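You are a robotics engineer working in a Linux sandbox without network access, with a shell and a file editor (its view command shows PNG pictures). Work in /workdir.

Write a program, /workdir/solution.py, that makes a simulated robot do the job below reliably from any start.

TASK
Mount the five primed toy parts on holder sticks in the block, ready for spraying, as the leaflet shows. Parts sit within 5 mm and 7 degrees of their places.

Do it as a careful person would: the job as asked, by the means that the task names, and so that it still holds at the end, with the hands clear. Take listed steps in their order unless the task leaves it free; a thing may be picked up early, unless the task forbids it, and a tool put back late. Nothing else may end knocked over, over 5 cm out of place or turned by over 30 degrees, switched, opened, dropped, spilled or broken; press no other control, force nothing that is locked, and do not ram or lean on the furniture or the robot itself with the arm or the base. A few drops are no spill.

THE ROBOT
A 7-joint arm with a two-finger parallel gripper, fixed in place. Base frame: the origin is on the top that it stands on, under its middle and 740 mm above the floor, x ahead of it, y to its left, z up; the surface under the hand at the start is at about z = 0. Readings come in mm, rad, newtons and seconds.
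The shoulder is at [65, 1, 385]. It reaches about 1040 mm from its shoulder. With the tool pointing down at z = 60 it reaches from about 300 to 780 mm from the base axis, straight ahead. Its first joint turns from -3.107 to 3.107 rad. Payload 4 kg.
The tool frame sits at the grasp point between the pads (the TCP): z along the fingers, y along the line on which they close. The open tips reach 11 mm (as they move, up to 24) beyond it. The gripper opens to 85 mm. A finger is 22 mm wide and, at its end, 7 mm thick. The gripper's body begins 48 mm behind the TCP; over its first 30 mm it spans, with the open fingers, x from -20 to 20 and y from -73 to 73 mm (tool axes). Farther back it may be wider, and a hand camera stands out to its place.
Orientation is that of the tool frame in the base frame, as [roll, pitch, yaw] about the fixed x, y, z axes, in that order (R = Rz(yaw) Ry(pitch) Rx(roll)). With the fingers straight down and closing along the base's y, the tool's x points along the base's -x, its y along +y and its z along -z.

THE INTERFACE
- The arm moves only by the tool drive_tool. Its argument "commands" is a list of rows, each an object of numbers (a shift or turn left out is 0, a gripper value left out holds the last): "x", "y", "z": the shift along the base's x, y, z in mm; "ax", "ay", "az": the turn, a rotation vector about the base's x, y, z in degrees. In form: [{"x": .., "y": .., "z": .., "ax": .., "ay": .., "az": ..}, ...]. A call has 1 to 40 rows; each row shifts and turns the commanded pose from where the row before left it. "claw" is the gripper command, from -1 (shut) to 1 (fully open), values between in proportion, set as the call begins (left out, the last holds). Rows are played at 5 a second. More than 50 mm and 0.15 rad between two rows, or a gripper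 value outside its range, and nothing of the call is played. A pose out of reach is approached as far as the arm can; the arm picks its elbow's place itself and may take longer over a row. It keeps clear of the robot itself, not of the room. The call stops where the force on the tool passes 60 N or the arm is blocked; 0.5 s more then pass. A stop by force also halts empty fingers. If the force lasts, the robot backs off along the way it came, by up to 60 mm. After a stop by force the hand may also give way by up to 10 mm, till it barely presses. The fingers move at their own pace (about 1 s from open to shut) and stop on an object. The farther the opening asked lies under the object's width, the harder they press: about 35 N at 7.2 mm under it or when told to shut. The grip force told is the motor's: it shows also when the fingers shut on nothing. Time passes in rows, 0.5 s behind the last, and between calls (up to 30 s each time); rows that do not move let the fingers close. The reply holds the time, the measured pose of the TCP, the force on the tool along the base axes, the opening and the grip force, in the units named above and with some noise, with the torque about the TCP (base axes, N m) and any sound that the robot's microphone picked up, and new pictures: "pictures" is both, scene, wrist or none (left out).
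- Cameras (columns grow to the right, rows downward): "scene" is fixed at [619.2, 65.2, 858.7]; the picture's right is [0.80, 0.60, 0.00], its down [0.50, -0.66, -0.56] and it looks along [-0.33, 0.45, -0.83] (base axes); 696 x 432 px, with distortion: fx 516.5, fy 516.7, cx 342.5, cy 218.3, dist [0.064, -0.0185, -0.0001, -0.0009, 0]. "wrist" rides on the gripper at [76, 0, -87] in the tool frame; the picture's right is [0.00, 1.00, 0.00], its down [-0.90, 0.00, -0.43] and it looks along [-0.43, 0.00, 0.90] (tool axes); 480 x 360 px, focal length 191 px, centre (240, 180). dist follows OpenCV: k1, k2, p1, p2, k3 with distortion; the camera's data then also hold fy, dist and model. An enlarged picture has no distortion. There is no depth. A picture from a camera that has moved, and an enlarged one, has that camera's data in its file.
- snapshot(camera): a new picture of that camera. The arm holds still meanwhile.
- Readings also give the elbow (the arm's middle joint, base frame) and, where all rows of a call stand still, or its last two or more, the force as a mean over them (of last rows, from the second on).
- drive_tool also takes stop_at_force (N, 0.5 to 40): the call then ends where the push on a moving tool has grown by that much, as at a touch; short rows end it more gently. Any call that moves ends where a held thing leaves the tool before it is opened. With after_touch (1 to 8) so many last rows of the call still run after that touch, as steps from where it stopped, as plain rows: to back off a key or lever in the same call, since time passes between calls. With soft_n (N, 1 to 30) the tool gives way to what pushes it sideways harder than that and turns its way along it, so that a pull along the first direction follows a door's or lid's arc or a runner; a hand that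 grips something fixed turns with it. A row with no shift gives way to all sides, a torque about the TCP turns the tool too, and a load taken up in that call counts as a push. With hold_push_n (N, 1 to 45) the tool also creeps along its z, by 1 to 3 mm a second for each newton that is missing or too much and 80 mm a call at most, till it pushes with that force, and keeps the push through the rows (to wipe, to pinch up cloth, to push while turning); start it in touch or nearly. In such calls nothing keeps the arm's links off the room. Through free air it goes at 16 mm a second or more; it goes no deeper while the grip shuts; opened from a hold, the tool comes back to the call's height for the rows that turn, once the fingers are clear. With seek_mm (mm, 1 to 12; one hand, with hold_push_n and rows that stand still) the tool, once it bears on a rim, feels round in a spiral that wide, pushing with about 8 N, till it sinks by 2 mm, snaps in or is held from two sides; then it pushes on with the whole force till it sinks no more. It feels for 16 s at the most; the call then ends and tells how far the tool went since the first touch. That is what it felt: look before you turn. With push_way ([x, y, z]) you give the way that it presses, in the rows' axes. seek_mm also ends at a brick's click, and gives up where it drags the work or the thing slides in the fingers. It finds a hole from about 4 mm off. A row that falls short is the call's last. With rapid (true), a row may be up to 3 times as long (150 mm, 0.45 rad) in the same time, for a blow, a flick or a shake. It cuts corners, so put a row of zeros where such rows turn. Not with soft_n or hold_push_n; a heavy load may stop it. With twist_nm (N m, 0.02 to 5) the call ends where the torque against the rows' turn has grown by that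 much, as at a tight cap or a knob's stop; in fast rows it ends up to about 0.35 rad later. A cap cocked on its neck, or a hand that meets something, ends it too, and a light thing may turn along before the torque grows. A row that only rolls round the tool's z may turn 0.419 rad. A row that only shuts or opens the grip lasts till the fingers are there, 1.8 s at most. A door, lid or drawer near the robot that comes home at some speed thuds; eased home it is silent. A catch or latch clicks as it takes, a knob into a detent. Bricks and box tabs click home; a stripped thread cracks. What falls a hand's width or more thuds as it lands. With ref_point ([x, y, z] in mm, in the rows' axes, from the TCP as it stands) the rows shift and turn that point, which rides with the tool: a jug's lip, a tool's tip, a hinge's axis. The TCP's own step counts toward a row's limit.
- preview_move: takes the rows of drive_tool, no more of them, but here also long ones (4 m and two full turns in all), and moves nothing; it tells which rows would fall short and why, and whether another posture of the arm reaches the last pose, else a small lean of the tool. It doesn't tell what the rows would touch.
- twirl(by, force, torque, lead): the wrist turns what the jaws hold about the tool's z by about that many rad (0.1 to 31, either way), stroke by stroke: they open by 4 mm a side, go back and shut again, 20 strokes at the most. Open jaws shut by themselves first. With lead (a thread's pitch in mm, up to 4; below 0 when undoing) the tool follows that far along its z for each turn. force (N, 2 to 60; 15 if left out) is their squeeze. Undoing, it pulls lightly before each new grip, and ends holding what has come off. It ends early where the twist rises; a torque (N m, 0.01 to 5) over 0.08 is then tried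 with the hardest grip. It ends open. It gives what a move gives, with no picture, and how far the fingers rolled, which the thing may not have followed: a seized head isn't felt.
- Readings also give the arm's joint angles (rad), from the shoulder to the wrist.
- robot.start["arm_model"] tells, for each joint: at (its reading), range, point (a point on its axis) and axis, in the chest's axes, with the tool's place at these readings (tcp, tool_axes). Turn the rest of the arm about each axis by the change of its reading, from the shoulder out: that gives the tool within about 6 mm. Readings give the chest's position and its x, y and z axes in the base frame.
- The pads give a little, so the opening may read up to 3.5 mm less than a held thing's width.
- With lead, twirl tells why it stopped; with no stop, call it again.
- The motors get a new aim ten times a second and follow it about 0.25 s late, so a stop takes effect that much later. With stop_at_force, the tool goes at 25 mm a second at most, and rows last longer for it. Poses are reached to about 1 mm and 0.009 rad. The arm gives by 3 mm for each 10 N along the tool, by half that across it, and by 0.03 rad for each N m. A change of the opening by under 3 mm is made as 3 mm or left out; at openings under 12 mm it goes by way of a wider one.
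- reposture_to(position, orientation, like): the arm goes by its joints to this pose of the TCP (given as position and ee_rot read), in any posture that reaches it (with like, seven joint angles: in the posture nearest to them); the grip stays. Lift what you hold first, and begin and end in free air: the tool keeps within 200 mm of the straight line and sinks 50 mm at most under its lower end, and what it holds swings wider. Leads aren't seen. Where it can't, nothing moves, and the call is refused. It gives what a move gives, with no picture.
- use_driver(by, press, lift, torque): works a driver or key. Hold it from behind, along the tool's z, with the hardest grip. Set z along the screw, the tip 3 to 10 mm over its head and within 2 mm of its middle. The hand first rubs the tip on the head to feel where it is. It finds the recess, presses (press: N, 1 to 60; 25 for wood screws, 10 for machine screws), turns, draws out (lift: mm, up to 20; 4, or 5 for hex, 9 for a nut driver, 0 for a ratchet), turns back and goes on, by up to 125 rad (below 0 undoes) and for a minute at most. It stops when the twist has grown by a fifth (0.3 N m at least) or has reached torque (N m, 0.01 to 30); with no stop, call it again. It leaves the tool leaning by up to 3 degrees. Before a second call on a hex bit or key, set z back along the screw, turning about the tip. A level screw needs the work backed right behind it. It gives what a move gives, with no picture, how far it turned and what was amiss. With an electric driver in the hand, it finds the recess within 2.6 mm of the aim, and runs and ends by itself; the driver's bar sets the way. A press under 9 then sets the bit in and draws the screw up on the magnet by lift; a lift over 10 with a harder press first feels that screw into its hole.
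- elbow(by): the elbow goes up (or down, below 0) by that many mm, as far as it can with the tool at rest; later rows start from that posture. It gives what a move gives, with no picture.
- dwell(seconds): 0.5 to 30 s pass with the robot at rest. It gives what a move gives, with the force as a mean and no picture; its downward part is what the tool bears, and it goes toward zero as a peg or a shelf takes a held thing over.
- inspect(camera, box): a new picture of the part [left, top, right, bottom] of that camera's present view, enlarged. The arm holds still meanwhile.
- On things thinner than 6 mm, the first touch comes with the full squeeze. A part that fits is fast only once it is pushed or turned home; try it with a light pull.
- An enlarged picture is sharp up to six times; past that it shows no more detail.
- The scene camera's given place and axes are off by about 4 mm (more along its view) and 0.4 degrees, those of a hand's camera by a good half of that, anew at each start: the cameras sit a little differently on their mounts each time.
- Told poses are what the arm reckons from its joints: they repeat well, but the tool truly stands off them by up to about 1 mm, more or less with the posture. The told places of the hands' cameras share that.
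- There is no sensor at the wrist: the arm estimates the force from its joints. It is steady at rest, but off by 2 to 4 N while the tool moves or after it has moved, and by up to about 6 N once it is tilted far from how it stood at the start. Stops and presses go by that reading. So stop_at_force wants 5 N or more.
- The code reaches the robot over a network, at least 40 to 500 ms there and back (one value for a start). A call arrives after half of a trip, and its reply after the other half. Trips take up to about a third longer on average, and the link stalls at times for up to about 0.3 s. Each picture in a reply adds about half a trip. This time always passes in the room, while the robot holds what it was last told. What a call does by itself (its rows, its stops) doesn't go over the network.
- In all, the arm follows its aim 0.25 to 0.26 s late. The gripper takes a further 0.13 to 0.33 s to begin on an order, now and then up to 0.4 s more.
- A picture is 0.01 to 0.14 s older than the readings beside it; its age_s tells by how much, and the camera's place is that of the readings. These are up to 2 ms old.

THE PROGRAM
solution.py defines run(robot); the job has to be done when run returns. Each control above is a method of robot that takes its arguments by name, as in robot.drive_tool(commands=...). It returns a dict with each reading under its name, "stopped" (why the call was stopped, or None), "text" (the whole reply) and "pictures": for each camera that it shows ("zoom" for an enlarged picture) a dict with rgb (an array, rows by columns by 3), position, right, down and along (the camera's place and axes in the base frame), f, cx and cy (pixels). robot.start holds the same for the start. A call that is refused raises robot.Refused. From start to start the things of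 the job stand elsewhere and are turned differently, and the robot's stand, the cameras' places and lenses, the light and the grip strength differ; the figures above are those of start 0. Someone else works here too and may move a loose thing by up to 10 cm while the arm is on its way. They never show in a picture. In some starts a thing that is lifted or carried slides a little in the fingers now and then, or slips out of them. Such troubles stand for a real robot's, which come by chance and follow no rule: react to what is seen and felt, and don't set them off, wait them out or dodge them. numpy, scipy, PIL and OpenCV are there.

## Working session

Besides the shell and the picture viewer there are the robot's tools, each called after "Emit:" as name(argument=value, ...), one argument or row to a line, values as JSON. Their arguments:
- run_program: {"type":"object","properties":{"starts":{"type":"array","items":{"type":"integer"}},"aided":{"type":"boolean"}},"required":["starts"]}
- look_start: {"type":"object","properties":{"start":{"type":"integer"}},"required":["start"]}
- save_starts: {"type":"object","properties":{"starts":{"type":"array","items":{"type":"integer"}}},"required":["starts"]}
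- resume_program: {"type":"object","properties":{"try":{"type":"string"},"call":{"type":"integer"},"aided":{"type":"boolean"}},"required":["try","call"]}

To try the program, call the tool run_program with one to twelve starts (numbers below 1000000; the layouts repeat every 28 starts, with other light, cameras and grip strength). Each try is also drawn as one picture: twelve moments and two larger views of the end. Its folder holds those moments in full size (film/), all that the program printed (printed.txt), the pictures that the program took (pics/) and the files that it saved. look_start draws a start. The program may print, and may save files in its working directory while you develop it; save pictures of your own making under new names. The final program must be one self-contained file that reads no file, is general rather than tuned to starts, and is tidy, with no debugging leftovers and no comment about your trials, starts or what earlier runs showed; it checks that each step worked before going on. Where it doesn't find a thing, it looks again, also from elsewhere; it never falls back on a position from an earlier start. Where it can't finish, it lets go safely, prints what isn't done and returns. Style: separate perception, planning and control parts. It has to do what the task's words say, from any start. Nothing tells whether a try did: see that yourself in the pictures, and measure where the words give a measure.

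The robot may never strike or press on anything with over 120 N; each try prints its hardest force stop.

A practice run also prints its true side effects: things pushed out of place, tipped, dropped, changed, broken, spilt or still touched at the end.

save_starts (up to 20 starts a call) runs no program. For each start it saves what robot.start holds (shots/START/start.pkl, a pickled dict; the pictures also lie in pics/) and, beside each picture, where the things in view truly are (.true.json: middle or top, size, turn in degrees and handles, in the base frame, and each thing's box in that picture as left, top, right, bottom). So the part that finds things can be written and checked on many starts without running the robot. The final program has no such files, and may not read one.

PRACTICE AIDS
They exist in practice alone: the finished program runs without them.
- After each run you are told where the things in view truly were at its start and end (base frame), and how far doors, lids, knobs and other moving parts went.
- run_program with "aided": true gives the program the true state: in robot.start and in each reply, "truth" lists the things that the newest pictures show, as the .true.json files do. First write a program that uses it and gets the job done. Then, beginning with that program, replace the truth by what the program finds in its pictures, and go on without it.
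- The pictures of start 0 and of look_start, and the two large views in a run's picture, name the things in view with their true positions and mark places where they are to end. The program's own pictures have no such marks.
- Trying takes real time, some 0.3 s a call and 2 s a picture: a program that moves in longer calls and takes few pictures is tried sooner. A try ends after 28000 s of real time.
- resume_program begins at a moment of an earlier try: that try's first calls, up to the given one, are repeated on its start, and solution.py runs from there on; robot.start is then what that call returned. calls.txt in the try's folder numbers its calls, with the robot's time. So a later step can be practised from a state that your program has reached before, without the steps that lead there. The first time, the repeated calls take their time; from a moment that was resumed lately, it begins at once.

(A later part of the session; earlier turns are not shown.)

```bash
cd /workdir; cat src/3_planning.py
```

```text
# ======================================================================================================================
# Planning
# ======================================================================================================================

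class Kinematics:
    """The arm's joints: exact from angles to poses, and close to exact from poses to angles."""
    UPPER_ARM, FOREARM, HAND = 420.8, 314.3, 309.5
    SWIVELS = np.radians([0, -20, 20, -40, 40, -60, 60])

    def __init__(self, start):
        model, chest = start["arm_model"], np.array(start["chest position"])
        self.at, self.axes = np.array(model["at"]), unit(np.array(model["axis"]))
        self.points = np.array(model["point"]) + chest
        self.tool = pose_of(np.array(model["tcp"]) + chest, np.array(model["tool_axes"]).T)
        self.low, self.high = np.array(model["range"]).T
        self.shoulder = np.append(self.points[0, :2], self.points[1, 2])

    def forward(self, angles):
        """The tool's pose, and a point and the axis of each joint."""
        so_far, points, axes = np.eye(4), [], []
        for i, (point, axis) in enumerate(zip(self.points, self.axes)):
            rotation = turn(np.multiply.outer(angles[..., i] - self.at[i], axis))
            so_far = so_far @ pose_of(point - rotation @ point, rotation)
            points.append(carried(so_far, [point])[..., 0, :])
            axes.append(so_far[..., :3, :3] @ axis)
        return so_far @ self.tool, np.stack(points, -2), np.stack(axes, -2)

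    def links(self, angles):
        """The tool's pose, the elbow and the wrist."""
        tool, points, _ = self.forward(angles)
        return tool, points[..., 3, :], place_of(tool) - self.HAND * axis_of(tool)

    def postures(self, poses):
        """For each pose, the angles (n, k, 7) of k postures, what each costs, their elbows and the wrist."""
        wrist = place_of(poses) - self.HAND * axis_of(poses)
        way = unit(wrist - self.shoulder)[:, None]
        span = np.linalg.norm(wrist - self.shoulder, axis=-1)[:, None]
        a, b = self.UPPER_ARM, self.FOREARM
        bend = np.arccos(np.clip((span ** 2 - a * a - b * b) / (2 * a * b), -1, 1))
        lean = np.arccos(np.clip((span ** 2 + a * a - b * b) / (2 * a * span), -1, 1))[..., None]
        above = unit(UP - way * way[..., 2:])
        out = above * np.cos(self.SWIVELS)[:, None] + np.cross(way, above) * np.sin(self.SWIVELS)[:, None]
        upper = way * np.cos(lean) + out * np.sin(lean)
        elbow = self.shoulder + a * upper
        side = np.where(dot(upper[..., :2], way[..., :2]) < 0, -1, 1)
        q1, q2 = np.arctan2(side * upper[..., 1], side * upper[..., 0]), side * np.arccos(upper[..., 2])
        frame = yawed(q1) @ pitched(q2)
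        fore = np.einsum("nkji,nkj->nki", frame, wrist[:, None] - elbow)
        q3, q4 = -np.arctan2(fore[..., 1], fore[..., 0]), bend + 0 * q1
        rest = np.swapaxes(frame @ yawed(-q3) @ pitched(q4), -1, -2) @ poses[:, None, :3, :3] @ yawed(np.pi)
        angles = np.concatenate([np.stack([
            q1, q2, q3, q4, -np.arctan2(s * rest[..., 1, 2], s * rest[..., 0, 2]),
            s * np.arccos(np.clip(rest[..., 2, 2], -1, 1)), -np.arctan2(s * rest[..., 2, 1], -s * rest[..., 2, 0]),
        ], -1) for s in (1, -1)], 1)
        room = np.minimum(angles - self.low, self.high - angles) * [1, 1, 1, 2, 1, 1, 1]
        room[..., 3] = np.minimum(room[..., 3], (angles[..., 3] - 0.2) * 0.7)
        cost = (np.tile(self.SWIVELS, 2) ** 2 + 8 * (np.maximum(0.45 - room, 0) ** 2).sum(-1)
                + 6 * np.maximum(0.3 - abs(angles[..., 5]), 0) ** 2)
        return angles, np.where(room.min(-1) > 0.08, cost, np.inf), np.tile(elbow, (1, 2, 1)), wrist

    def solve(self, angles, target, whole_pose=True):
        """Angles near the given ones that bring the tool to the target, or only its TCP there, by the big joints."""
        angles = angles.copy()
        rows, joints = (6, list(range(7))) if whole_pose else (3, [0, 1, 2, 3])
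        for _ in range(8):
            tool, points, axes = self.forward(angles)
            shift, rotation = pose_error(tool, target)
            jacobian = np.vstack([np.cross(axes, place_of(tool) - points).T / 300, axes.T])[:rows, joints]
            damping = (1e-3 if whole_pose else 3e-2) * np.eye(rows)
            step = jacobian.T @ np.linalg.solve(jacobian @ jacobian.T + damping, np.r_[shift / 300, rotation][:rows])
            angles[joints] += step / max(1, abs(step).max() / 0.3)
            angles = np.clip(angles, self.low + 0.03, self.high - 0.03)
        return angles


@lru_cache(maxsize=None)
def hand_model(opening, closing_to):
    """The hand's boxes with a margin on all but the fingers, and points on the fingers and on the rest."""
    fingers, rest = hand_boxes(opening, closing_to)
    rest = [b.grown(3) for b in rest + [HAND_CAMERA_BOX]]
    return (fingers + rest, np.vstack([b.rim_points(12) for b in fingers]), np.vstack([b.rim_points(30) for b in rest]))


def nearest(boxes, points):
    return np.min([b.distance(points) for b in boxes], 0)


class Space:
    """The things in the arm's way, and how far a pose keeps from them."""

    def __init__(self, world, without=()):
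        self.floors = [TABLE, world.board.solid] + ([world.block.solid] if world.block else [])
        self.tall = STAND + [world.leaflet.solid.grown(10) if world.leaflet else UNDER_LEAFLET_HEIGHT]
        self.balls = balls_of(thing for thing in world.things if thing not in without)
        if world.rack_known:
            saddles = carried(world.board.pose, SADDLES)
            self.balls = np.vstack([self.balls, np.c_[saddles, np.full(len(saddles), SADDLE_RADIUS)]])
            self.tall.append(WALL.moved(world.board.pose))

    def hand_room(self, poses, opening, closing_to=None):
        """The room under the finger tips, and the least room anywhere else round the hand."""
        boxes, finger_points, other_points = hand_model(round(opening), closing_to and round(closing_to))
        fingers, others = carried(poses, finger_points), carried(poses, other_points)
        room = np.minimum(nearest(self.tall + [ARM_BASE], fingers).min(-1),
                          nearest(self.floors + self.tall + [ARM_BASE], others).min(-1))
        if len(self.balls):
            room = np.minimum(room, (nearest(boxes, carried(inverse(poses), self.balls[:, :3])) - self.balls[:, 3]).min(-1))
        return nearest(self.floors, fingers).min(-1), room

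    def arm_room(self, shoulder, elbow, wrist):
        along = np.linspace(0, 1, 8)[:, None]
        elbow, wrist = elbow[..., None, :], wrist[..., None, :]
        points = np.concatenate([shoulder + (elbow - shoulder) * along[2:], elbow + (wrist - elbow) * along], -2)
        return nearest(self.floors + self.tall, points).min(-1) - 62

    def thing_room(self, kind, poses):
        """The room round a thing of that kind: from the floors, and from all else."""
        centres, radii = carried(poses, np.outer(kind.balls[:, 0], UP)), kind.balls[:, 1]
        room = (nearest(self.tall + [ARM_BASE], centres) - radii).min(-1)
        if len(self.balls):
            gaps = np.linalg.norm(centres[..., None, :] - self.balls[:, :3], axis=-1) - self.balls[:, 3]
            room = np.minimum(room, (gaps.min(-1) - radii).min(-1))
        return (nearest(self.floors, centres) - radii).min(-1), room


@dataclass
class Stance:
    """A tool pose, with the pose from which it is approached and the arm's angles there."""
    cost: float
    pose: np.ndarray
    hover: np.ndarray
    angles: np.ndarray


@dataclass
class Grasp:
    stance: Stance
    thing: Thing

    @property
    def held(self):
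        """The thing in the tool's frame."""
        return Thing(self.thing.kind, inverse(self.stance.pose) @ self.thing.pose)


def open_width(kind):
    """The opening with which a thing is approached and left."""
    return 26.0 if kind in STICKS else kind.width + 13


class Planner:
    HOVER = 55.0
    SPINS = all_round(10)

    def __init__(self, kinematics, scene_eye):
        self.kinematics, self.scene_eye = kinematics, scene_eye
        self.shunned = []  # tool poses that led to trouble

    def stances(self, space, poses, hovers, opening, near, extra=0.0, closing_to=None, keep=1):
        """The best few of the tool poses that the arm can take up, coming from their hovers."""
        _, cost, elbow, wrist = self.kinematics.postures(poses)
        angles, hover_cost, hover_elbow, hover_wrist = self.kinematics.postures(hovers)
        cost = cost + hover_cost + 0.12 * abs(angles - near).sum(-1) + np.reshape(extra, (-1, 1))
        for pose in self.shunned:
            cost += 2 * np.exp(-(((poses - pose)[:, :3] / [0.4, 0.4, 0.4, 40]) ** 2).sum((1, 2)))[:, None]
        order = np.argsort(cost.min(1))[:np.isfinite(cost.min(1)).sum()]
        found = []
        for batch in np.split(order, range(48, len(order), 48)):
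            if not len(batch) or (len(found) >= keep and found[keep - 1].cost <= cost[batch[0]].min()):
                break
            tips, room = space.hand_room(poses[batch], opening, closing_to)
            arm = np.minimum(space.arm_room(self.kinematics.shoulder, elbow[batch], wrist[batch, None]),
                             space.arm_room(self.kinematics.shoulder, hover_elbow[batch], hover_wrist[batch, None]))
            total = cost[batch] + np.where(arm > 5, np.maximum(1 - arm / 40, 0), np.inf)
            total += np.where((tips > 1) & (room > 1), 3 * np.maximum(1 - room / 12, 0) ** 2, np.inf)[:, None]
            for i, options in zip(batch, total):
                if np.isfinite(options.min()) and min(space.hand_room(hovers[i], opening)) > 6:
                    found.append(Stance(options.min(), poses[i], hovers[i], angles[i, options.argmin()]))
            found.sort(key=lambda s: s.cost)
        return found[:keep]

    def viewpoint(self, space, target, distance, headings, slant, near):
        """A stance from which the hand camera looks down at a target, about as far off, turned and slanted as asked."""
        heading, off, slants, reach = np.array(list(product(
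            headings, np.radians([0, -15, 15, -35, 35, -70, 70]), range(-45, 46, 15), distance * np.array([1, 1.3])))).T
        rotation = yawed(heading + off) @ turn(np.outer(np.pi + np.radians(slants), [1, 0, 0]))
        poses = pose_of(target - reach[:, None] * rotation[..., 2], rotation) @ inverse(SIGHT_PAST_FINGERS)
        extra = abs(abs(slants) - slant) / 30 + 2 * abs(off) + 2 * (reach / distance - 1)
        return next(iter(self.stances(space, poses, poses, 85, near, extra)), None)

    def grasps(self, world, thing, near, keep=150):
        """Ways to take hold of a thing where it is, best first."""
        kind, axis = thing.kind, axis_of(thing.pose)
        is_stick = kind in STICKS
        first = np.arctan2(axis[1], axis[0]) + np.pi / 2
        heading, slope, tilt = np.array(list(product(
            first + np.radians(np.arange(0, 360, 15)), np.radians([0, -8, 8, -16, 16, -24, 24] if is_stick else [0]),
            np.radians(np.arange(-70, 71, 5 if is_stick else 10))))).T
        closing = np.c_[np.cos(heading) * np.cos(slope), np.sin(heading) * np.cos(slope), np.sin(slope)]
        skew = abs(90 - degrees_between(closing, axis))
        if is_stick:
            closing = unit(closing - np.outer(closing @ axis, axis))
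        down = unit(closing * closing[:, 2:] - UP)
        z = down * np.cos(tilt)[:, None] + np.cross(closing, down) * np.sin(tilt)[:, None]
        rotation = np.stack([np.cross(closing, z), closing, z], -1)
        tip_unseen = rotation[..., 0] @ axis > 0
        extra = 3 * abs(slope) + (1.0 * tip_unseen if is_stick else skew / 15 + 0.5 * tilt ** 2)
        usable = (skew < 7.6) & (degrees_between(z, -axis) < 76) if is_stick else skew < 62
        rotation, extra = rotation[usable], extra[usable]
        poses, costs = [], []
        for height in self.grip_heights(kind):
            at = pose_of(place_of(thing.pose) + axis * height, rotation)
            depth = self.grip_depth(world, kind, at)
            poses.append(shifted(at, -axis_of(at) * depth[:, None]))
            costs.append(extra + self.shallow_cost(kind, depth, rotation, axis) + abs(height - kind.waist) / 60)
        poses, costs = np.concatenate(poses), np.concatenate(costs)
        straight_up, drawn_back = shifted(poses, UP * self.HOVER), shifted(poses, -axis_of(poses) * self.HOVER)
        found = self.stances(Space(world, [thing]), np.concatenate([poses, poses]), np.concatenate([straight_up, drawn_back]),
                             open_width(kind), near, np.r_[costs, costs + 1], kind.width, keep)
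        return [Grasp(stance, thing) for stance in found]

    @staticmethod
    def grip_heights(kind):
        return kind.waist + np.array([-24, -12, -6, -3, 0, 3, 7]) if kind in STICKS else [kind.waist]

    @staticmethod
    def grip_depth(world, kind, at):
        """How far beyond the TCP the gripped spot lies when the fingers reach as deep as the floor lets them."""
        fingers, _ = hand_boxes(open_width(kind), kind.width)
        corners = carried(at, np.vstack([b.rim_points(100) for b in fingers]))
        floor = world.floor_at(place_of(at)[0])
        needed = (floor + (2.0 if kind in STICKS else 3.5) - corners[..., 2].min(-1)) / -axis_of(at)[:, 2]
        return np.maximum(needed, 8.0)

    @staticmethod
    def shallow_cost(kind, depth, rotation, axis):
        """The cost of holding a thing near the rim of the pads."""
        inside = finger_reach(kind.width) - depth
        if kind in PARTS:
            return np.where(inside > 3, np.maximum(10 - inside, 0) / 5, np.inf)
        across = abs(rotation[..., 2] @ axis)
        corner = inside * np.sqrt(1 - across ** 2) + 11 * across
        return np.where(corner > 4.5, np.maximum(11 - corner, 0) / 2.5, np.inf)

    def placing(self, space, held, poses, near, extra):
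        """The best stance that puts the held thing in one of the poses, in the scene camera's sight if it can."""
        tools = poses @ inverse(held.pose)
        eyes = carried(inverse(tools), [self.scene_eye])[:, 0]
        hidden = np.min([b.entry(eyes, unit(place_of(held.pose) - eyes)) for b in hand_model(40, None)[0]], 0) < np.inf
        extra = extra + (1.5 if held.kind in STICKS else 0.6) * hidden + 0.7 * np.radians(degrees_between(axis_of(tools), -UP)) ** 4 / 2
        hovers = shifted(tools, UP * self.HOVER)
        return next(iter(self.stances(space, tools, hovers, open_width(held.kind), near, extra, held.kind.width)), None)

    def mounting(self, space, world, held, hole, near):
        """The best stance that mounts the held thing; a stick may be let go a little above the hole's bottom."""
        gaps = np.array([0, 3, 6, 9] if held.kind in STICKS else [0])
        poses = pose_of(world.seat(held.kind, hole) + np.outer(gaps, UP)[:, None], self.SPINS).reshape(-1, 4, 4)
        return self.placing(space, held, poses, near, np.repeat(gaps, len(self.SPINS)) / 8)

    def free_spots(self, space, world):
        """A few places on the board, and their costs, that have room round them and are easy to reach."""
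        spots = carried(world.board.pose, grid((290, 100), 20)) + UP * 20
        room = nearest(space.floors[2:] + space.tall + [ARM_BASE], spots)
        room = np.minimum(room, (np.linalg.norm(spots[:, None] - space.balls[:, :3], axis=-1) - space.balls[:, 3]).min(1))
        costs = (np.maximum(90 - room, 0) / 25) ** 2 + ((np.linalg.norm(spots[:, :2], axis=1) - 540) / 150) ** 2
        chosen = []
        for i in np.argsort(costs):
            if len(chosen) < 4 and room[i] > 35 and all(np.linalg.norm(spots[i] - spots[j]) > 70 for j in chosen):
                chosen.append(i)
        return zip(spots[chosen], costs[chosen])

    def setting_down(self, space, world, held, near, upright):
        """The best stance that stands the held thing on the board, or lays it there with its top towards the robot."""
        kind, poses, costs = held.kind, [], []
        lying = all_round(20) @ pitched(kind.lying_tilt)
        closing = np.arctan2(held.pose[1, 0], held.pose[1, 1])
        rotations = self.SPINS if upright else np.concatenate([lying @ yawed(side - closing) for side in (0, np.pi)])
        for spot, cost in self.free_spots(space, world):
            axes = rotations[:, :, 2]
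            feet = (spot - axes * kind.length / 2) * [1, 1, 0] + np.outer(BOARD_TOP + kind.depth_under(axes), UP)
            poses += [pose_of(feet + UP * gap, rotations) for gap in (0.5, 3.5, 6.5)]
            blocked = np.where(space.thing_room(kind, poses[-1])[1] > 8, 0, np.inf)
            blocked[world.block.solid.distance(feet) < 15] = np.inf
            costs += [cost + blocked + gap + 1.5 * (1 + axes[:, :2] @ unit(spot[:2])) * (not upright) for gap in (0, 1, 3)]
        return self.placing(space, held, np.concatenate(poses), near, np.concatenate(costs)) if poses else None

    def destinations(self, world, kind, without=()):
        """Where a held thing may go, each with its extra cost and the planning of a stance for it."""
        space = Space(world, without)
        for rank, hole in enumerate(world.free_holes(kind)):
            yield 3.0 * rank, hole, lambda held, near, hole=hole: self.mounting(space, world, held, hole, near)
        for upright in (True, False) if kind in PARTS else (False,):
            yield 6.0 if upright else 12.0, None, lambda held, near, up=upright: self.setting_down(space, world, held, near, up)

    def delivery(self, world, held, near):
        """The hole (None for the board) and the stance that a held thing is best brought to."""
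        best = (np.inf, None, None)
        for extra, hole, plan in self.destinations(world, held.kind):
            stance = plan(held, near) if extra < best[0] else None
            if stance and extra + stance.cost < best[0]:
                best = (extra + stance.cost, hole, stance)
        return best[1:]

    def choose_grasp(self, world, kind, near):
        """The grasp on any loose thing of a kind that costs least together with what follows it."""
        choices = [(thing, self.grasps(world, thing, near)) for thing in world.loose if thing.kind is kind]
        trials = [(extra + grasps[0].stance.cost, extra, plan, grasps) for thing, grasps in choices if grasps
                  for extra, _, plan in self.destinations(world, kind, [thing])]
        best = (np.inf, None)
        for _, extra, plan, grasps in sorted(trials, key=lambda trial: trial[0]):
            known = {}
            for grasp in grasps:
                if extra + grasp.stance.cost + 1 >= best[0]:
                    break
                key = tuple(np.round(np.r_[axis_of(grasp.held.pose) * 30, place_of(grasp.held.pose) / 2]))
                if key not in known:
                    known[key] = plan(grasp.held, grasp.stance.angles)
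                if known[key]:
                    best = min(best, (extra + grasp.stance.cost + known[key].cost, grasp), key=lambda b: b[0])
        return best[1]

    def room_along(self, space, angles, opening, held):
        """The tool's places at a series of joint angles, and the least room round arm, hand and held thing there."""
        tools, elbows, wrists = self.kinematics.links(angles)
        rooms = [*space.hand_room(tools, opening), space.arm_room(self.kinematics.shoulder, elbows, wrists)]
        if held:
            rooms += space.thing_room(held.kind, tools @ held.pose)
        return place_of(tools), np.min(rooms, 0)

    def raised(self, angles, height):
        """Angles near the given ones that keep the whole hand above a height."""
        for _ in range(2):
            tool, _, wrist = self.kinematics.links(angles)
            lowest = min(tool[2, 3], wrist[2] - 40, (tool @ HAND_CAMERA)[2, 3] - 10)
            if lowest < height - 5:
                angles = self.kinematics.solve(angles, shifted(tool, UP * (height - lowest)), whole_pose=False)
        return angles

    def route(self, space, start, goal, opening, held=None):
        """The lowest free way from one set of joint angles to another, as the stops between straight joint moves."""
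        ends, end_rooms = self.room_along(space, np.array([start, goal]), opening, held)

        def is_clear(a, b):
            if abs(b - a).max() > 1.6:
                return False
            places, rooms = self.room_along(space, np.linspace(a, b, int(abs(b - a).max() / 0.025) + 3), opening, held)
            needed = (end_rooms - 1.5 + 0.12 * np.linalg.norm(places[:, None] - ends, axis=-1)).min(1)
            chord = places[-1] - places[0]
            along = np.clip((places - places[0]) @ chord / (chord @ chord + 1e-6), 0, 1)
            return ((rooms > np.minimum(needed, 22)).all() and places[:, 2].min() > places[[0, -1], 2].min() - 35
                    and np.linalg.norm(places - places[0] - np.outer(along, chord), axis=1).max() < 150)

        between = np.linspace(start, goal, int(abs(goal - start).max() / 0.6) + 3)
        for height in (0, 140, 190, 240, 300, 360, 430, 520):
            ahead, stops = [self.raised(angles, height) for angles in between] + [goal], [start]
            while ahead:
                farthest = next((i for i in reversed(range(len(ahead))) if is_clear(stops[-1], ahead[i])), None)
                if farthest is None:
                    break
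                stops.append(ahead[farthest])
                del ahead[:farthest + 1]
            else:
                return stops[1:]
        return None

    def way_out(self, space, pose, angles, opening):
        """Where to draw the open hand straight back to from among things."""
        options = []
        for way, length in product((UP, unit(UP - axis_of(pose)), -axis_of(pose)), (30, 60, 90)):
            path = shifted(pose, np.outer(np.linspace(0, length, length // 5 + 1), way))
            reached = self.kinematics.forward(self.kinematics.solve(angles, path[-1]))[0]
            rooms = np.minimum(*space.hand_room(path, opening))
            merit = 5 * min(rooms[1:].min() - min(rooms[0], 3), 0) + min(rooms[-1], 20) - length / 30
            options.append((merit - np.linalg.norm(pose_error(reached, path[-1])[0]), path[-1]))
        return max(options, key=lambda option: option[0])[1]
```

```bash
cd /workdir; cat src/4_control.py src/5_job.py
```

```text
# ======================================================================================================================
# Control
# ======================================================================================================================

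class Trouble(Exception):
    """A step didn't work out."""


class Arm:
    """Moves the arm and the fingers, and keeps their latest readings."""

    def __init__(self, robot):
        self.robot = robot
        self.kinematics = Kinematics(robot.start)
        self.read(robot.start)

    def read(self, reply):
        self.pose = pose_of(reply["position"], Rotation.from_euler("xyz", reply["ee_rot"]).as_matrix())
        self.angles = np.array(reply["joint angles"])
        self.opening, self.stopped = reply["opening"], reply["stopped"]

    def glide(self, target, pace=20.0, **options):
        """Goes straight to a pose nearby, by `pace` mm a row. Returns whether nothing stopped it."""
        shift, rotation = pose_error(self.pose, target)
        count = int(min(max(np.linalg.norm(shift) / pace, np.linalg.norm(rotation) / 0.08) + 1, 38))
        row = dict(zip(("x", "y", "z", "ax", "ay", "az"), map(float, np.r_[shift, np.degrees(rotation)] / count)))
        self.read(self.robot.drive_tool(commands=[row] * count + [{"x": 0.0}], **options))
        return not self.stopped

    def settle(self, target):
        """Goes to a pose nearby and corrects what is left. Returns whether it got there."""
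        for _ in range(3):
            if not self.glide(target):
                return False
            shift, rotation = map(np.linalg.norm, pose_error(self.pose, target))
            if shift < 0.4 and rotation < 0.006:
                break
        return shift < 1.5 and rotation < 0.025

    def swing(self, angles, splits=2):
        """Moves the joints straight to the angles, in halves if that is refused. Returns whether nothing stopped it."""
        pose = self.kinematics.forward(angles)[0]
        try:
            self.read(self.robot.reposture_to(position=place_of(pose).tolist(), like=angles.tolist(),
                                              orientation=Rotation.from_matrix(pose[:3, :3]).as_euler("xyz").tolist()))
        except self.robot.Refused:
            if not splits:
                raise
            return self.swing((self.angles + angles) / 2, splits - 1) and self.swing(angles, splits - 1)
        return not self.stopped

    def feel_down(self):
        """Presses down lightly and feels round till the held thing sinks into its seat."""
        self.read(self.robot.drive_tool(commands=[{"x": 0.0}] * 3, hold_push_n=8, seek_mm=4, push_way=[0, 0, -1]))

    def open_to(self, width):
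        self.read(self.robot.drive_tool(commands=[{"x": 0.0}], claw=float(np.clip(width / 42.5 - 1, -1, 1))))

    def solids(self):
        """The hand and the arm as boxes."""
        fingers, rest = hand_boxes(self.opening)
        boxes = [b.grown(1.5).moved(self.pose) for b in fingers + rest + [HAND_CAMERA_BOX]]
        joints = [self.kinematics.shoulder, *self.kinematics.links(self.angles)[1:]]
        for a, b in zip(joints, joints[1:]):
            frame = pose_of(a, aligning(UP, unit(b - a)))
            boxes.append(box((-55, 55), (-55, 55), (-45, np.linalg.norm(b - a) + 45), frame))
        return boxes + [ARM_BASE]


class Eyes:
    """Takes pictures with the two cameras."""

    def __init__(self, robot, arm):
        self.robot, self.arm = robot, arm
        self.scene, self.wrist = Camera("scene"), Camera("wrist")
        self.wrist_mount = inverse(arm.pose) @ self.lens(self.wrist, as_at_start=True).told

    def lens(self, camera, as_at_start=False):
        lens = Lens(self.robot.start["pictures"][camera.name], camera, self.arm.solids())
        if camera is self.wrist and not as_at_start:
            lens.told = self.arm.pose @ self.wrist_mount
        return lens

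    def look(self, camera, points=None, margin=15.0):
        """A new picture, enlarged to show the points and some mm round them."""
        lens = self.lens(camera)
        if points is not None:
            pixels, rim = lens.project(points), margin / lens.pixel_size(points)[:, None]
            low, high = np.clip([(pixels - rim).min(0), (pixels + rim).max(0)], 0, lens.size)
            size = lens.size * max(((high - low) / lens.size).max(), 1 / 6)
            if size[0] < 0.93 * lens.size[0]:
                corner = np.clip((low + high - size) / 2, 0, lens.size - size)
                reply = self.robot.inspect(camera=camera.name, box=np.round([*corner, *corner + size]).astype(int).tolist())
                return View(reply["pictures"]["zoom"], camera, lens.blinds)
        return View(self.robot.snapshot(camera=camera.name)["pictures"][camera.name], camera, lens.blinds)
# ======================================================================================================================
# The job
# ======================================================================================================================

class Job:
    MOST_TROUBLES, MOST_TRIPS = 14, 30
    SEEN = 0.3  # the match from which a thing counts as found
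    SEATED = 3.5, 5.0  # how far (mm, degrees) a thing may be off its place

    def __init__(self, robot):
        self.robot = robot
        self.arm = Arm(robot)
        self.eyes = Eyes(robot, self.arm)
        self.planner = Planner(self.arm.kinematics, self.eyes.lens(self.eyes.scene).eye)
        self.world = None
        self.held = None  # in the tool's frame
        self.calibrated = False
        self.false_alarms = 0

    def run(self):
        troubles = trips = 0
        surveyed = current = False
        while troubles < self.MOST_TROUBLES and trips < self.MOST_TRIPS:
            try:
                if not current:
                    self.survey()
                    surveyed = current = True
                kind = self.held.kind if self.held else self.next_kind()
                if kind:
                    trips, surveyed = trips + 1, False
                    if self.held or self.fetch(kind):
                        self.deliver()
                elif surveyed:
                    break
                else:
                    current = False
            except (Trouble, self.robot.Refused) as trouble:
                print("Trouble:", trouble)
                troubles, current = troubles + 1, False
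        self.wind_up()

    def next_kind(self):
        """The first step of the leaflet that is open and has its things at hand."""
        at_hand = {thing.kind for thing in self.world.loose}
        return next((kind for kind in KIT if kind in at_hand and self.world.free_holes(kind)), None)

    def wind_up(self):
        """Leaves the hand empty and clear, and tells what isn't done."""
        try:
            if self.held:
                stances = (self.planner.setting_down(Space(self.world), self.world, self.held, self.arm.angles, upright)
                           for upright in (self.held.kind in PARTS, False))
                self.set_down(next(filter(None, stances), None))
            self.rise_to(300)
        except (Trouble, self.robot.Refused) as trouble:
            print("Trouble:", trouble)
        done = [kind for kind, _ in self.world.mounted] if self.world else []
        missing = [f"{count - done.count(kind)} x {kind.name}" for kind, count in KIT.items() if done.count(kind) < count]
        print("Not mounted: " + ", ".join(missing) if missing else "All five parts are mounted.")

    # Moving

    def check_grip(self):
        if self.held and self.arm.opening < 0.6 * self.held.kind.width:
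            name, self.held = self.held.kind.name, None
            raise Trouble(f"the {name} has left the fingers")

    def check_move(self, arrived):
        self.check_grip()
        if not arrived:
            raise Trouble(f"a move fell short ({self.arm.stopped})")

    def rise_to(self, height):
        if self.arm.pose[2, 3] < height:
            self.arm.glide(shifted(self.arm.pose, UP * (height - self.arm.pose[2, 3])), pace=40)

    def travel(self, stance):
        """Brings the tool to a stance's hover."""
        if not stance:
            raise Trouble("no pose of the arm is free for the next step")
        route = self.planner.route(Space(self.world), self.arm.angles, stance.angles, self.arm.opening, self.held)
        self.planner.shunned.append(stance.pose)
        if not route:
            self.rise_to(self.arm.pose[2, 3] + 60)
            raise Trouble("no free way to the next pose")
        for angles in route:
            self.check_move(self.arm.swing(angles))
        self.planner.shunned.pop()

    def let_go(self, thing):
        """Opens the fingers round a thing that now stands by itself, and draws back."""
        self.arm.open_to(open_width(thing.kind))
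        self.held = None
        self.world.loose.append(thing)
        self.check_move(self.arm.glide(self.planner.way_out(Space(self.world), self.arm.pose, self.arm.angles, self.arm.opening)))

    # Looking

    def carried_thing(self):
        return Thing(self.held.kind, self.arm.pose @ self.held.pose)

    def in_sight(self):
        return self.world.things + ([self.carried_thing()] if self.held else [])

    def blinded(self, views):
        for view in views:
            view.add_blinds([t.solid.grown(-1) for t in (self.world.block, self.world.leaflet) if t])
        return views

    def look_at(self, points, margin=15.0):
        return self.blinded([self.eyes.look(camera, points, margin) for camera in (self.eyes.wrist, self.eyes.scene)])

    def look_from(self, target, distance, headings, slant=0):
        self.travel(self.planner.viewpoint(Space(self.world), target, distance, headings, slant, self.arm.angles))

    def look_over_board(self, along=0.0, slant=0):
        board = self.world.board
        self.look_from(carried(board.pose, [(along, 0, 0)])[0], 450, yaw_of(board.pose) + np.array([0, np.pi]), slant)

    def get_bearings(self):
        """Finds the board, the leaflet and the block, and learns from the block how the cameras truly sit."""
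        self.rise_to(380)
        board = find_board([self.eyes.look(self.eyes.scene)])
        if board.match < self.SEEN:
            self.rise_to(self.arm.pose[2, 3] + 100)
            board = find_board([self.eyes.look(camera) for camera in (self.eyes.scene, self.eyes.wrist)])
        if board.match < 0.5 * self.SEEN:
            raise Trouble("the board isn't in sight")
        world = self.world = World(Thing(BOARD, pose_of(board.middle * [1, 1, 0] + UP * BOARD_TOP, yawed(yaw_of(board.pose)))))
        self.look_over_board()
        overview = [self.eyes.look(camera) for camera in (self.eyes.scene, self.eyes.wrist)]
        fit({world.board: ON_THE_LEVEL}, overview[1:], (15, 8, 4, 2))
        fit({world.board: FIXED, self.eyes.scene: SCENE_CAMERA_PLAY}, overview[:1], (15, 8, 4, 2))
        world.leaflet, world.block = find_leaflet(overview, world.board), find_block(overview, world.board)
        scene = self.eyes.look(self.eyes.scene, world.block.solid.rim_points(300), 25)
        close, heading = [], np.arctan2(self.arm.pose[1, 1], self.arm.pose[0, 1])
        for turned, distance, slant in ((0, 230, 0), (2.0, 280, 30), (-2.0, 280, 30)):
            self.look_from(world.block.middle, distance, [heading + turned], slant)
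            close.append(self.eyes.look(self.eyes.wrist, world.block.solid.rim_points(300), 25))
        self.eyes.wrist.pose = np.eye(4)
        world.block = find_block(close, world.board)
        fit({world.block: ON_THE_LEVEL, self.eyes.wrist: HAND_CAMERA_PLAY}, close, (4, 3, 2, 1, 1, 0.7))
        fit({world.board: ON_THE_LEVEL}, overview[1:], (4, 2))
        fit({world.block: FIXED, world.board: Play((2, 2, 0), (0, 0, 0.3)), self.eyes.scene: SCENE_CAMERA_PLAY},
            [overview[0], scene], (8, 5, 3, 2, 1, 1))
        if min(match_of(world.block, [view])[0] for view in close + [scene]) < self.SEEN:
            self.eyes.wrist.pose, self.eyes.scene.pose = np.eye(4), np.eye(4)
            raise Trouble("the pictures of the block don't agree")
        self.calibrated = True

    def survey(self):
        """Finds all things anew, and looks from further places while any is missing."""
        if not self.calibrated:
            self.get_bearings()
        if not self.held:
            self.arm.open_to(max(self.arm.opening, 26))
        for along, slant in ((0, 0), (200, 15), (-200, 15), (0, 30)):
            self.look_over_board(along, slant)
            self.take_stock()
            kinds = [thing.kind for thing in self.in_sight()]
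            if all(kinds.count(kind) == count for kind, count in KIT.items()):
                return
        print("Not all things are in sight.")

    def take_stock(self):
        world = self.world
        tiles = [carried(world.board.pose, grid((150, 180), 30, (0, 40)) + [x, 0, 0]) for x in (-290, 0, 290)]
        views = [self.eyes.look(camera, tile) for tile in tiles for camera in (self.eyes.wrist, self.eyes.scene)]
        held = [self.carried_thing()] if self.held else []
        block = best_fit([Thing(BLOCK, world.block.pose)], views, (3, 2, 1), others=list(world.mounted.values()) + held)
        if block.match < self.SEEN:
            block = find_block(views, world.board)
        if block.match < 0.6 * self.SEEN:
            raise Trouble("the block isn't in sight")
        world.block, world.loose = block, []
        self.blinded(views)
        if world.mounted:
            self.check_seats(held)
        others = self.in_sight()
        sticks = [identify_stick(cork, views, others) for cork in cork_spots(views, world)]
        parts, missing = [], sum(KIT[kind] for kind in PARTS) - sum(thing.kind in PARTS for thing in others)
        for middle in round_spots(views, world):
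            if sum(part.match > 1.3 * self.SEEN for part in parts) >= missing:
                break
            close = self.blinded([self.eyes.look(self.eyes.scene, middle[None], 45)]) + views
            parts.append(identify_part(middle, close, world, PARTS, whiteness(middle, views, world.board), others))
        for thing in spaced(sticks, 7) + spaced(parts, 30):
            if thing.match > 0.75 * self.SEEN and [t.kind for t in self.in_sight()].count(thing.kind) < KIT[thing.kind]:
                world.loose.append(thing)
        lying = [thing.middle for thing in world.loose if thing.kind in STICKS]
        if lying and not world.rack_known:
            if np.median(carried(inverse(world.board.pose), lying)[:, 0]) > 0:
                world.board.pose = world.board.pose @ pose_of(rotation=yawed(np.pi))
            world.rack_known = True

    def check_seats(self, others):
        """Keeps as mounted only what is seen in its place; what sits askew there counts as loose."""
        world = self.world
        views = self.look_at(np.array([world.seat(*key) + UP * rise for key in world.mounted for rise in (25, key[0].length)]), 30)
        world.mounted = {key: Thing(key[0], pose_of(world.seat(*key))) for key in world.mounted}
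        for key, thing in list(world.mounted.items()):
            found = follow(thing, views, world.things + others)
            covered = thing.kind in STICKS and any(HOLDER[kind] is thing.kind and kind in PARTS and hole == key[1]
                                                   for kind, hole in world.mounted)
            if covered or found.shown < 0.3:
                continue
            del world.mounted[key]
            if found.match > 0.75 * self.SEEN:
                self.book(found, key)

    def book(self, thing, key):
        """Enters a thing that was seen at a seat as mounted, or as loose if it is too far off."""
        off = np.linalg.norm(thing.middle - self.world.seat(*key) - UP * thing.kind.waist)
        if off < self.SEATED[0] and degrees_between(axis_of(thing.pose), UP) < self.SEATED[1]:
            self.world.mounted[key] = thing
        else:
            self.world.loose.append(thing)
        return key in self.world.mounted

    def check_surroundings(self):
        """Raises trouble if something has been moved since it was last seen."""
        views = self.blinded([self.eyes.look(self.eyes.wrist), self.eyes.look(self.eyes.scene, self.world.board.solid.rim_points(700))])
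        others = self.in_sight()
        gone = [thing for thing in self.world.loose + [self.world.block] if has_gone(thing, views, others)]
        if gone and self.false_alarms < 2:
            self.false_alarms += 1
            raise Trouble(f"a {gone[0].kind.name} isn't where it was")

    # Handling

    def fetch(self, kind):
        """Picks up a thing of that kind. Returns False if a closer look calls for a new plan."""
        world, arm = self.world, self.arm
        grasp = self.planner.choose_grasp(world, kind, arm.angles)
        if not grasp:
            raise Trouble(f"no {kind.name} can be gripped")
        planned, stance = grasp.thing, grasp.stance
        arm.open_to(open_width(kind))
        self.travel(stance)
        self.check_surroundings()
        views, others = self.look_at(planned.balls()[:, :3], 30), [t for t in world.things if t is not planned]
        thing = follow(planned, views, others)
        if kind in PARTS and thing.middle[2] < BLOCK_TOP:
            thing = identify_part(thing.middle + axis_of(thing.pose), views, world, [kind], others=others)
        if thing.match < 0.75 * self.SEEN:
            self.planner.shunned.append(stance.pose)
            raise Trouble(f"the {kind.name} isn't where it was")
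        world.loose[world.loose.index(planned)] = thing
        if np.linalg.norm(thing.middle - planned.middle) > 5 or degrees_between(axis_of(thing.pose), axis_of(planned.pose)) > 10:
            return False
        change = pose_of(thing.middle, aligning(axis_of(planned.pose), axis_of(thing.pose))) @ pose_of(-planned.middle)
        target = change @ stance.pose
        way_back = place_of(stance.hover) - place_of(stance.pose)
        self.check_move(arm.glide(shifted(target, way_back * 0.7)))
        arrived = arm.glide(target, pace=5, stop_at_force=12) and arm.settle(target)
        if arrived:
            in_hand = inverse(arm.pose) @ thing.pose
            arm.open_to(0)
        if not arrived or not -5 < arm.opening - kind.width < (2 if kind in STICKS else 8):
            self.planner.shunned.append(stance.pose)
            opening = arm.opening
            arm.open_to(open_width(kind))
            arm.glide(shifted(arm.pose, way_back))
            raise Trouble(f"the grip on the {kind.name} failed at an opening of {opening:.0f} mm")
        world.loose.remove(thing)
        self.held = Thing(kind, in_hand)
        self.check_move(arm.glide(shifted(arm.pose, UP * 12), pace=6) and arm.glide(shifted(target, way_back + UP * 10)))
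        self.measure_held(self.look_at(self.carried_thing().balls()[:, :3], 45))
        return True

    def measure_held(self, views):
        thing = find_held(self.carried_thing(), self.arm.pose, views)
        if thing.match > self.SEEN:
            self.held.pose = inverse(self.arm.pose) @ thing.pose

    def deliver(self):
        hole, stance = self.planner.delivery(self.world, self.held, self.arm.angles)
        if hole is None:
            self.set_down(stance)
        else:
            self.mount(hole, stance)

    def aimed(self, place, axis=UP):
        """The tool pose nearest to the present one that puts the held thing's foot at a place."""
        thing = self.carried_thing().pose
        return pose_of(place, aligning(axis_of(thing), axis)) @ shifted(self.arm.pose, -place_of(thing))

    def set_down(self, stance):
        self.travel(stance)
        goal = stance.pose @ self.held.pose
        self.check_surroundings()
        self.measure_held(self.look_at(self.carried_thing().balls()[:, :3], 30))
        target = self.aimed(place_of(goal), axis_of(goal))
        self.check_move(self.arm.glide(shifted(target, UP * 30)))
        self.arm.glide(target, pace=4, stop_at_force=6)
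        self.check_grip()
        self.let_go(self.carried_thing())
        raise Trouble("a thing was set down to be gripped anew")

    def sight_seat(self, hole, search):
        """Measures the held thing and its seat in the same pictures. Returns the middle of the hole's or cork's top."""
        world, kind, arm = self.world, self.held.kind, self.arm
        key = HOLDER[kind], hole
        holder = Thing(key[0], world.mounted[key].pose) if kind in PARTS else None
        mouth = world.seat(kind, hole) + UP * (CORK_LENGTH if holder else HOLE_DEPTH)
        spots = np.vstack([self.carried_thing().balls()[:, :3], mouth, world.seat(*key) + UP * HOLE_DEPTH])
        views = self.look_at(spots, 45)
        views[1].camera = Camera("scene", self.eyes.scene.pose)
        if search:
            self.measure_held(views)
        thing, block = self.carried_thing(), Thing(BLOCK, world.block.pose)
        plays = {thing: held_play(arm.pose), block: Play((2, 2, 0.7), (0.1, 0.1, 0.5)), views[1].camera: Play((1, 1, 1), (0, 0, 0))}
        others = [t for k, t in world.mounted.items() if k != key] + world.loose + [thing]
        if holder:
            plays[holder] = Play((1.5, 1.5, 0.7), (1, 1, 0))
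            others.append(holder)
        fit(plays, views, (3, 2, 1, 0.7), others)
        if block.match < 0.75 * self.SEEN or (holder and holder.match < 0.75 * self.SEEN):
            raise Trouble(f"the seat of the {kind.name} isn't where it was")
        world.block, self.held.pose = block, inverse(arm.pose) @ thing.pose
        if holder:
            world.mounted[key] = holder
            return carried(holder.pose, [UP * holder.kind.length])[0]
        return world.seat(kind, hole) + UP * HOLE_DEPTH

    def mount(self, hole, stance):
        world, kind, arm = self.world, self.held.kind, self.arm
        planned = self.held.pose
        gap = max((stance.pose @ planned)[2, 3] - world.seat(kind, hole)[2], 0) + 0.5
        self.travel(stance)
        self.check_surroundings()
        mouth = self.sight_seat(hole, search=True)
        slid, turned = map(np.linalg.norm, pose_error(planned, self.held.pose))
        room = min(Space(world).hand_room(self.aimed(world.seat(kind, hole) + UP * gap), open_width(kind), kind.width))
        if slid > 20 or turned > 0.3 or room < 0:
            return
        for attempt in range(3):
            self.check_move(arm.glide(self.aimed(mouth + UP * 8)))
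            mouth = self.sight_seat(hole, search=attempt > 0)
            self.check_move(arm.settle(self.aimed(mouth + UP * 3)))
            if self.push_home(mouth, world.seat(kind, hole) + UP * gap, feel=attempt > 0) and self.looks_seated(hole, gap):
                break
            self.check_move(arm.glide(shifted(arm.pose, UP * (mouth[2] + 8 - self.carried_thing().pose[2, 3]))))
        else:
            self.planner.shunned.append(stance.pose)
            arm.glide(shifted(arm.pose, UP * 30))
            raise Trouble(f"the {kind.name} doesn't go onto its seat")
        placed = Thing(kind, pose_of(world.seat(kind, hole)))
        self.let_go(placed)
        views = self.look_at(placed.balls()[:, :3], 30)
        thing = follow(placed, views, world.things)
        world.loose.remove(placed)
        if thing.match < 0.75 * self.SEEN:
            world.mounted[kind, hole] = placed
            raise Trouble(f"the {kind.name} isn't seen on its seat")
        if not self.book(thing, (kind, hole)):
            raise Trouble(f"the {kind.name} sits askew")
        self.false_alarms = 0
        print(f"Mounted a {kind.name}.")

    def looks_seated(self, hole, gap):
        """Whether the pictures show the held thing on its seat, and not pushed aside in the fingers."""
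        self.measure_held(self.look_at(self.carried_thing().balls()[:, :3], 30))
        thing = self.carried_thing()
        off = place_of(thing.pose) - self.world.seat(thing.kind, hole)
        return np.linalg.norm(off[:2]) < 4 and off[2] < gap + 6 and degrees_between(axis_of(thing.pose), UP) < 8

    def push_home(self, mouth, seat, feel):
        """Lowers the held thing from just over the mouth onto its seat. Returns whether it got there."""
        target = self.aimed(seat)
        self.arm.glide(target, pace=3, stop_at_force=8)
        self.check_grip()
        entered = mouth[2] - self.carried_thing().pose[2, 3] > 4
        if not entered and feel:
            self.arm.feel_down()
            self.check_grip()
            entered = mouth[2] - self.carried_thing().pose[2, 3] > 4
            target = shifted(self.arm.pose, UP * (target[2, 3] - self.arm.pose[2, 3]))
        if entered and self.arm.pose[2, 3] - target[2, 3] > 1.5:
            self.arm.glide(target, pace=2, stop_at_force=25)
            self.check_grip()
        return self.arm.pose[2, 3] - target[2, 3] < 3


def run(robot):
    Job(robot).run()
```

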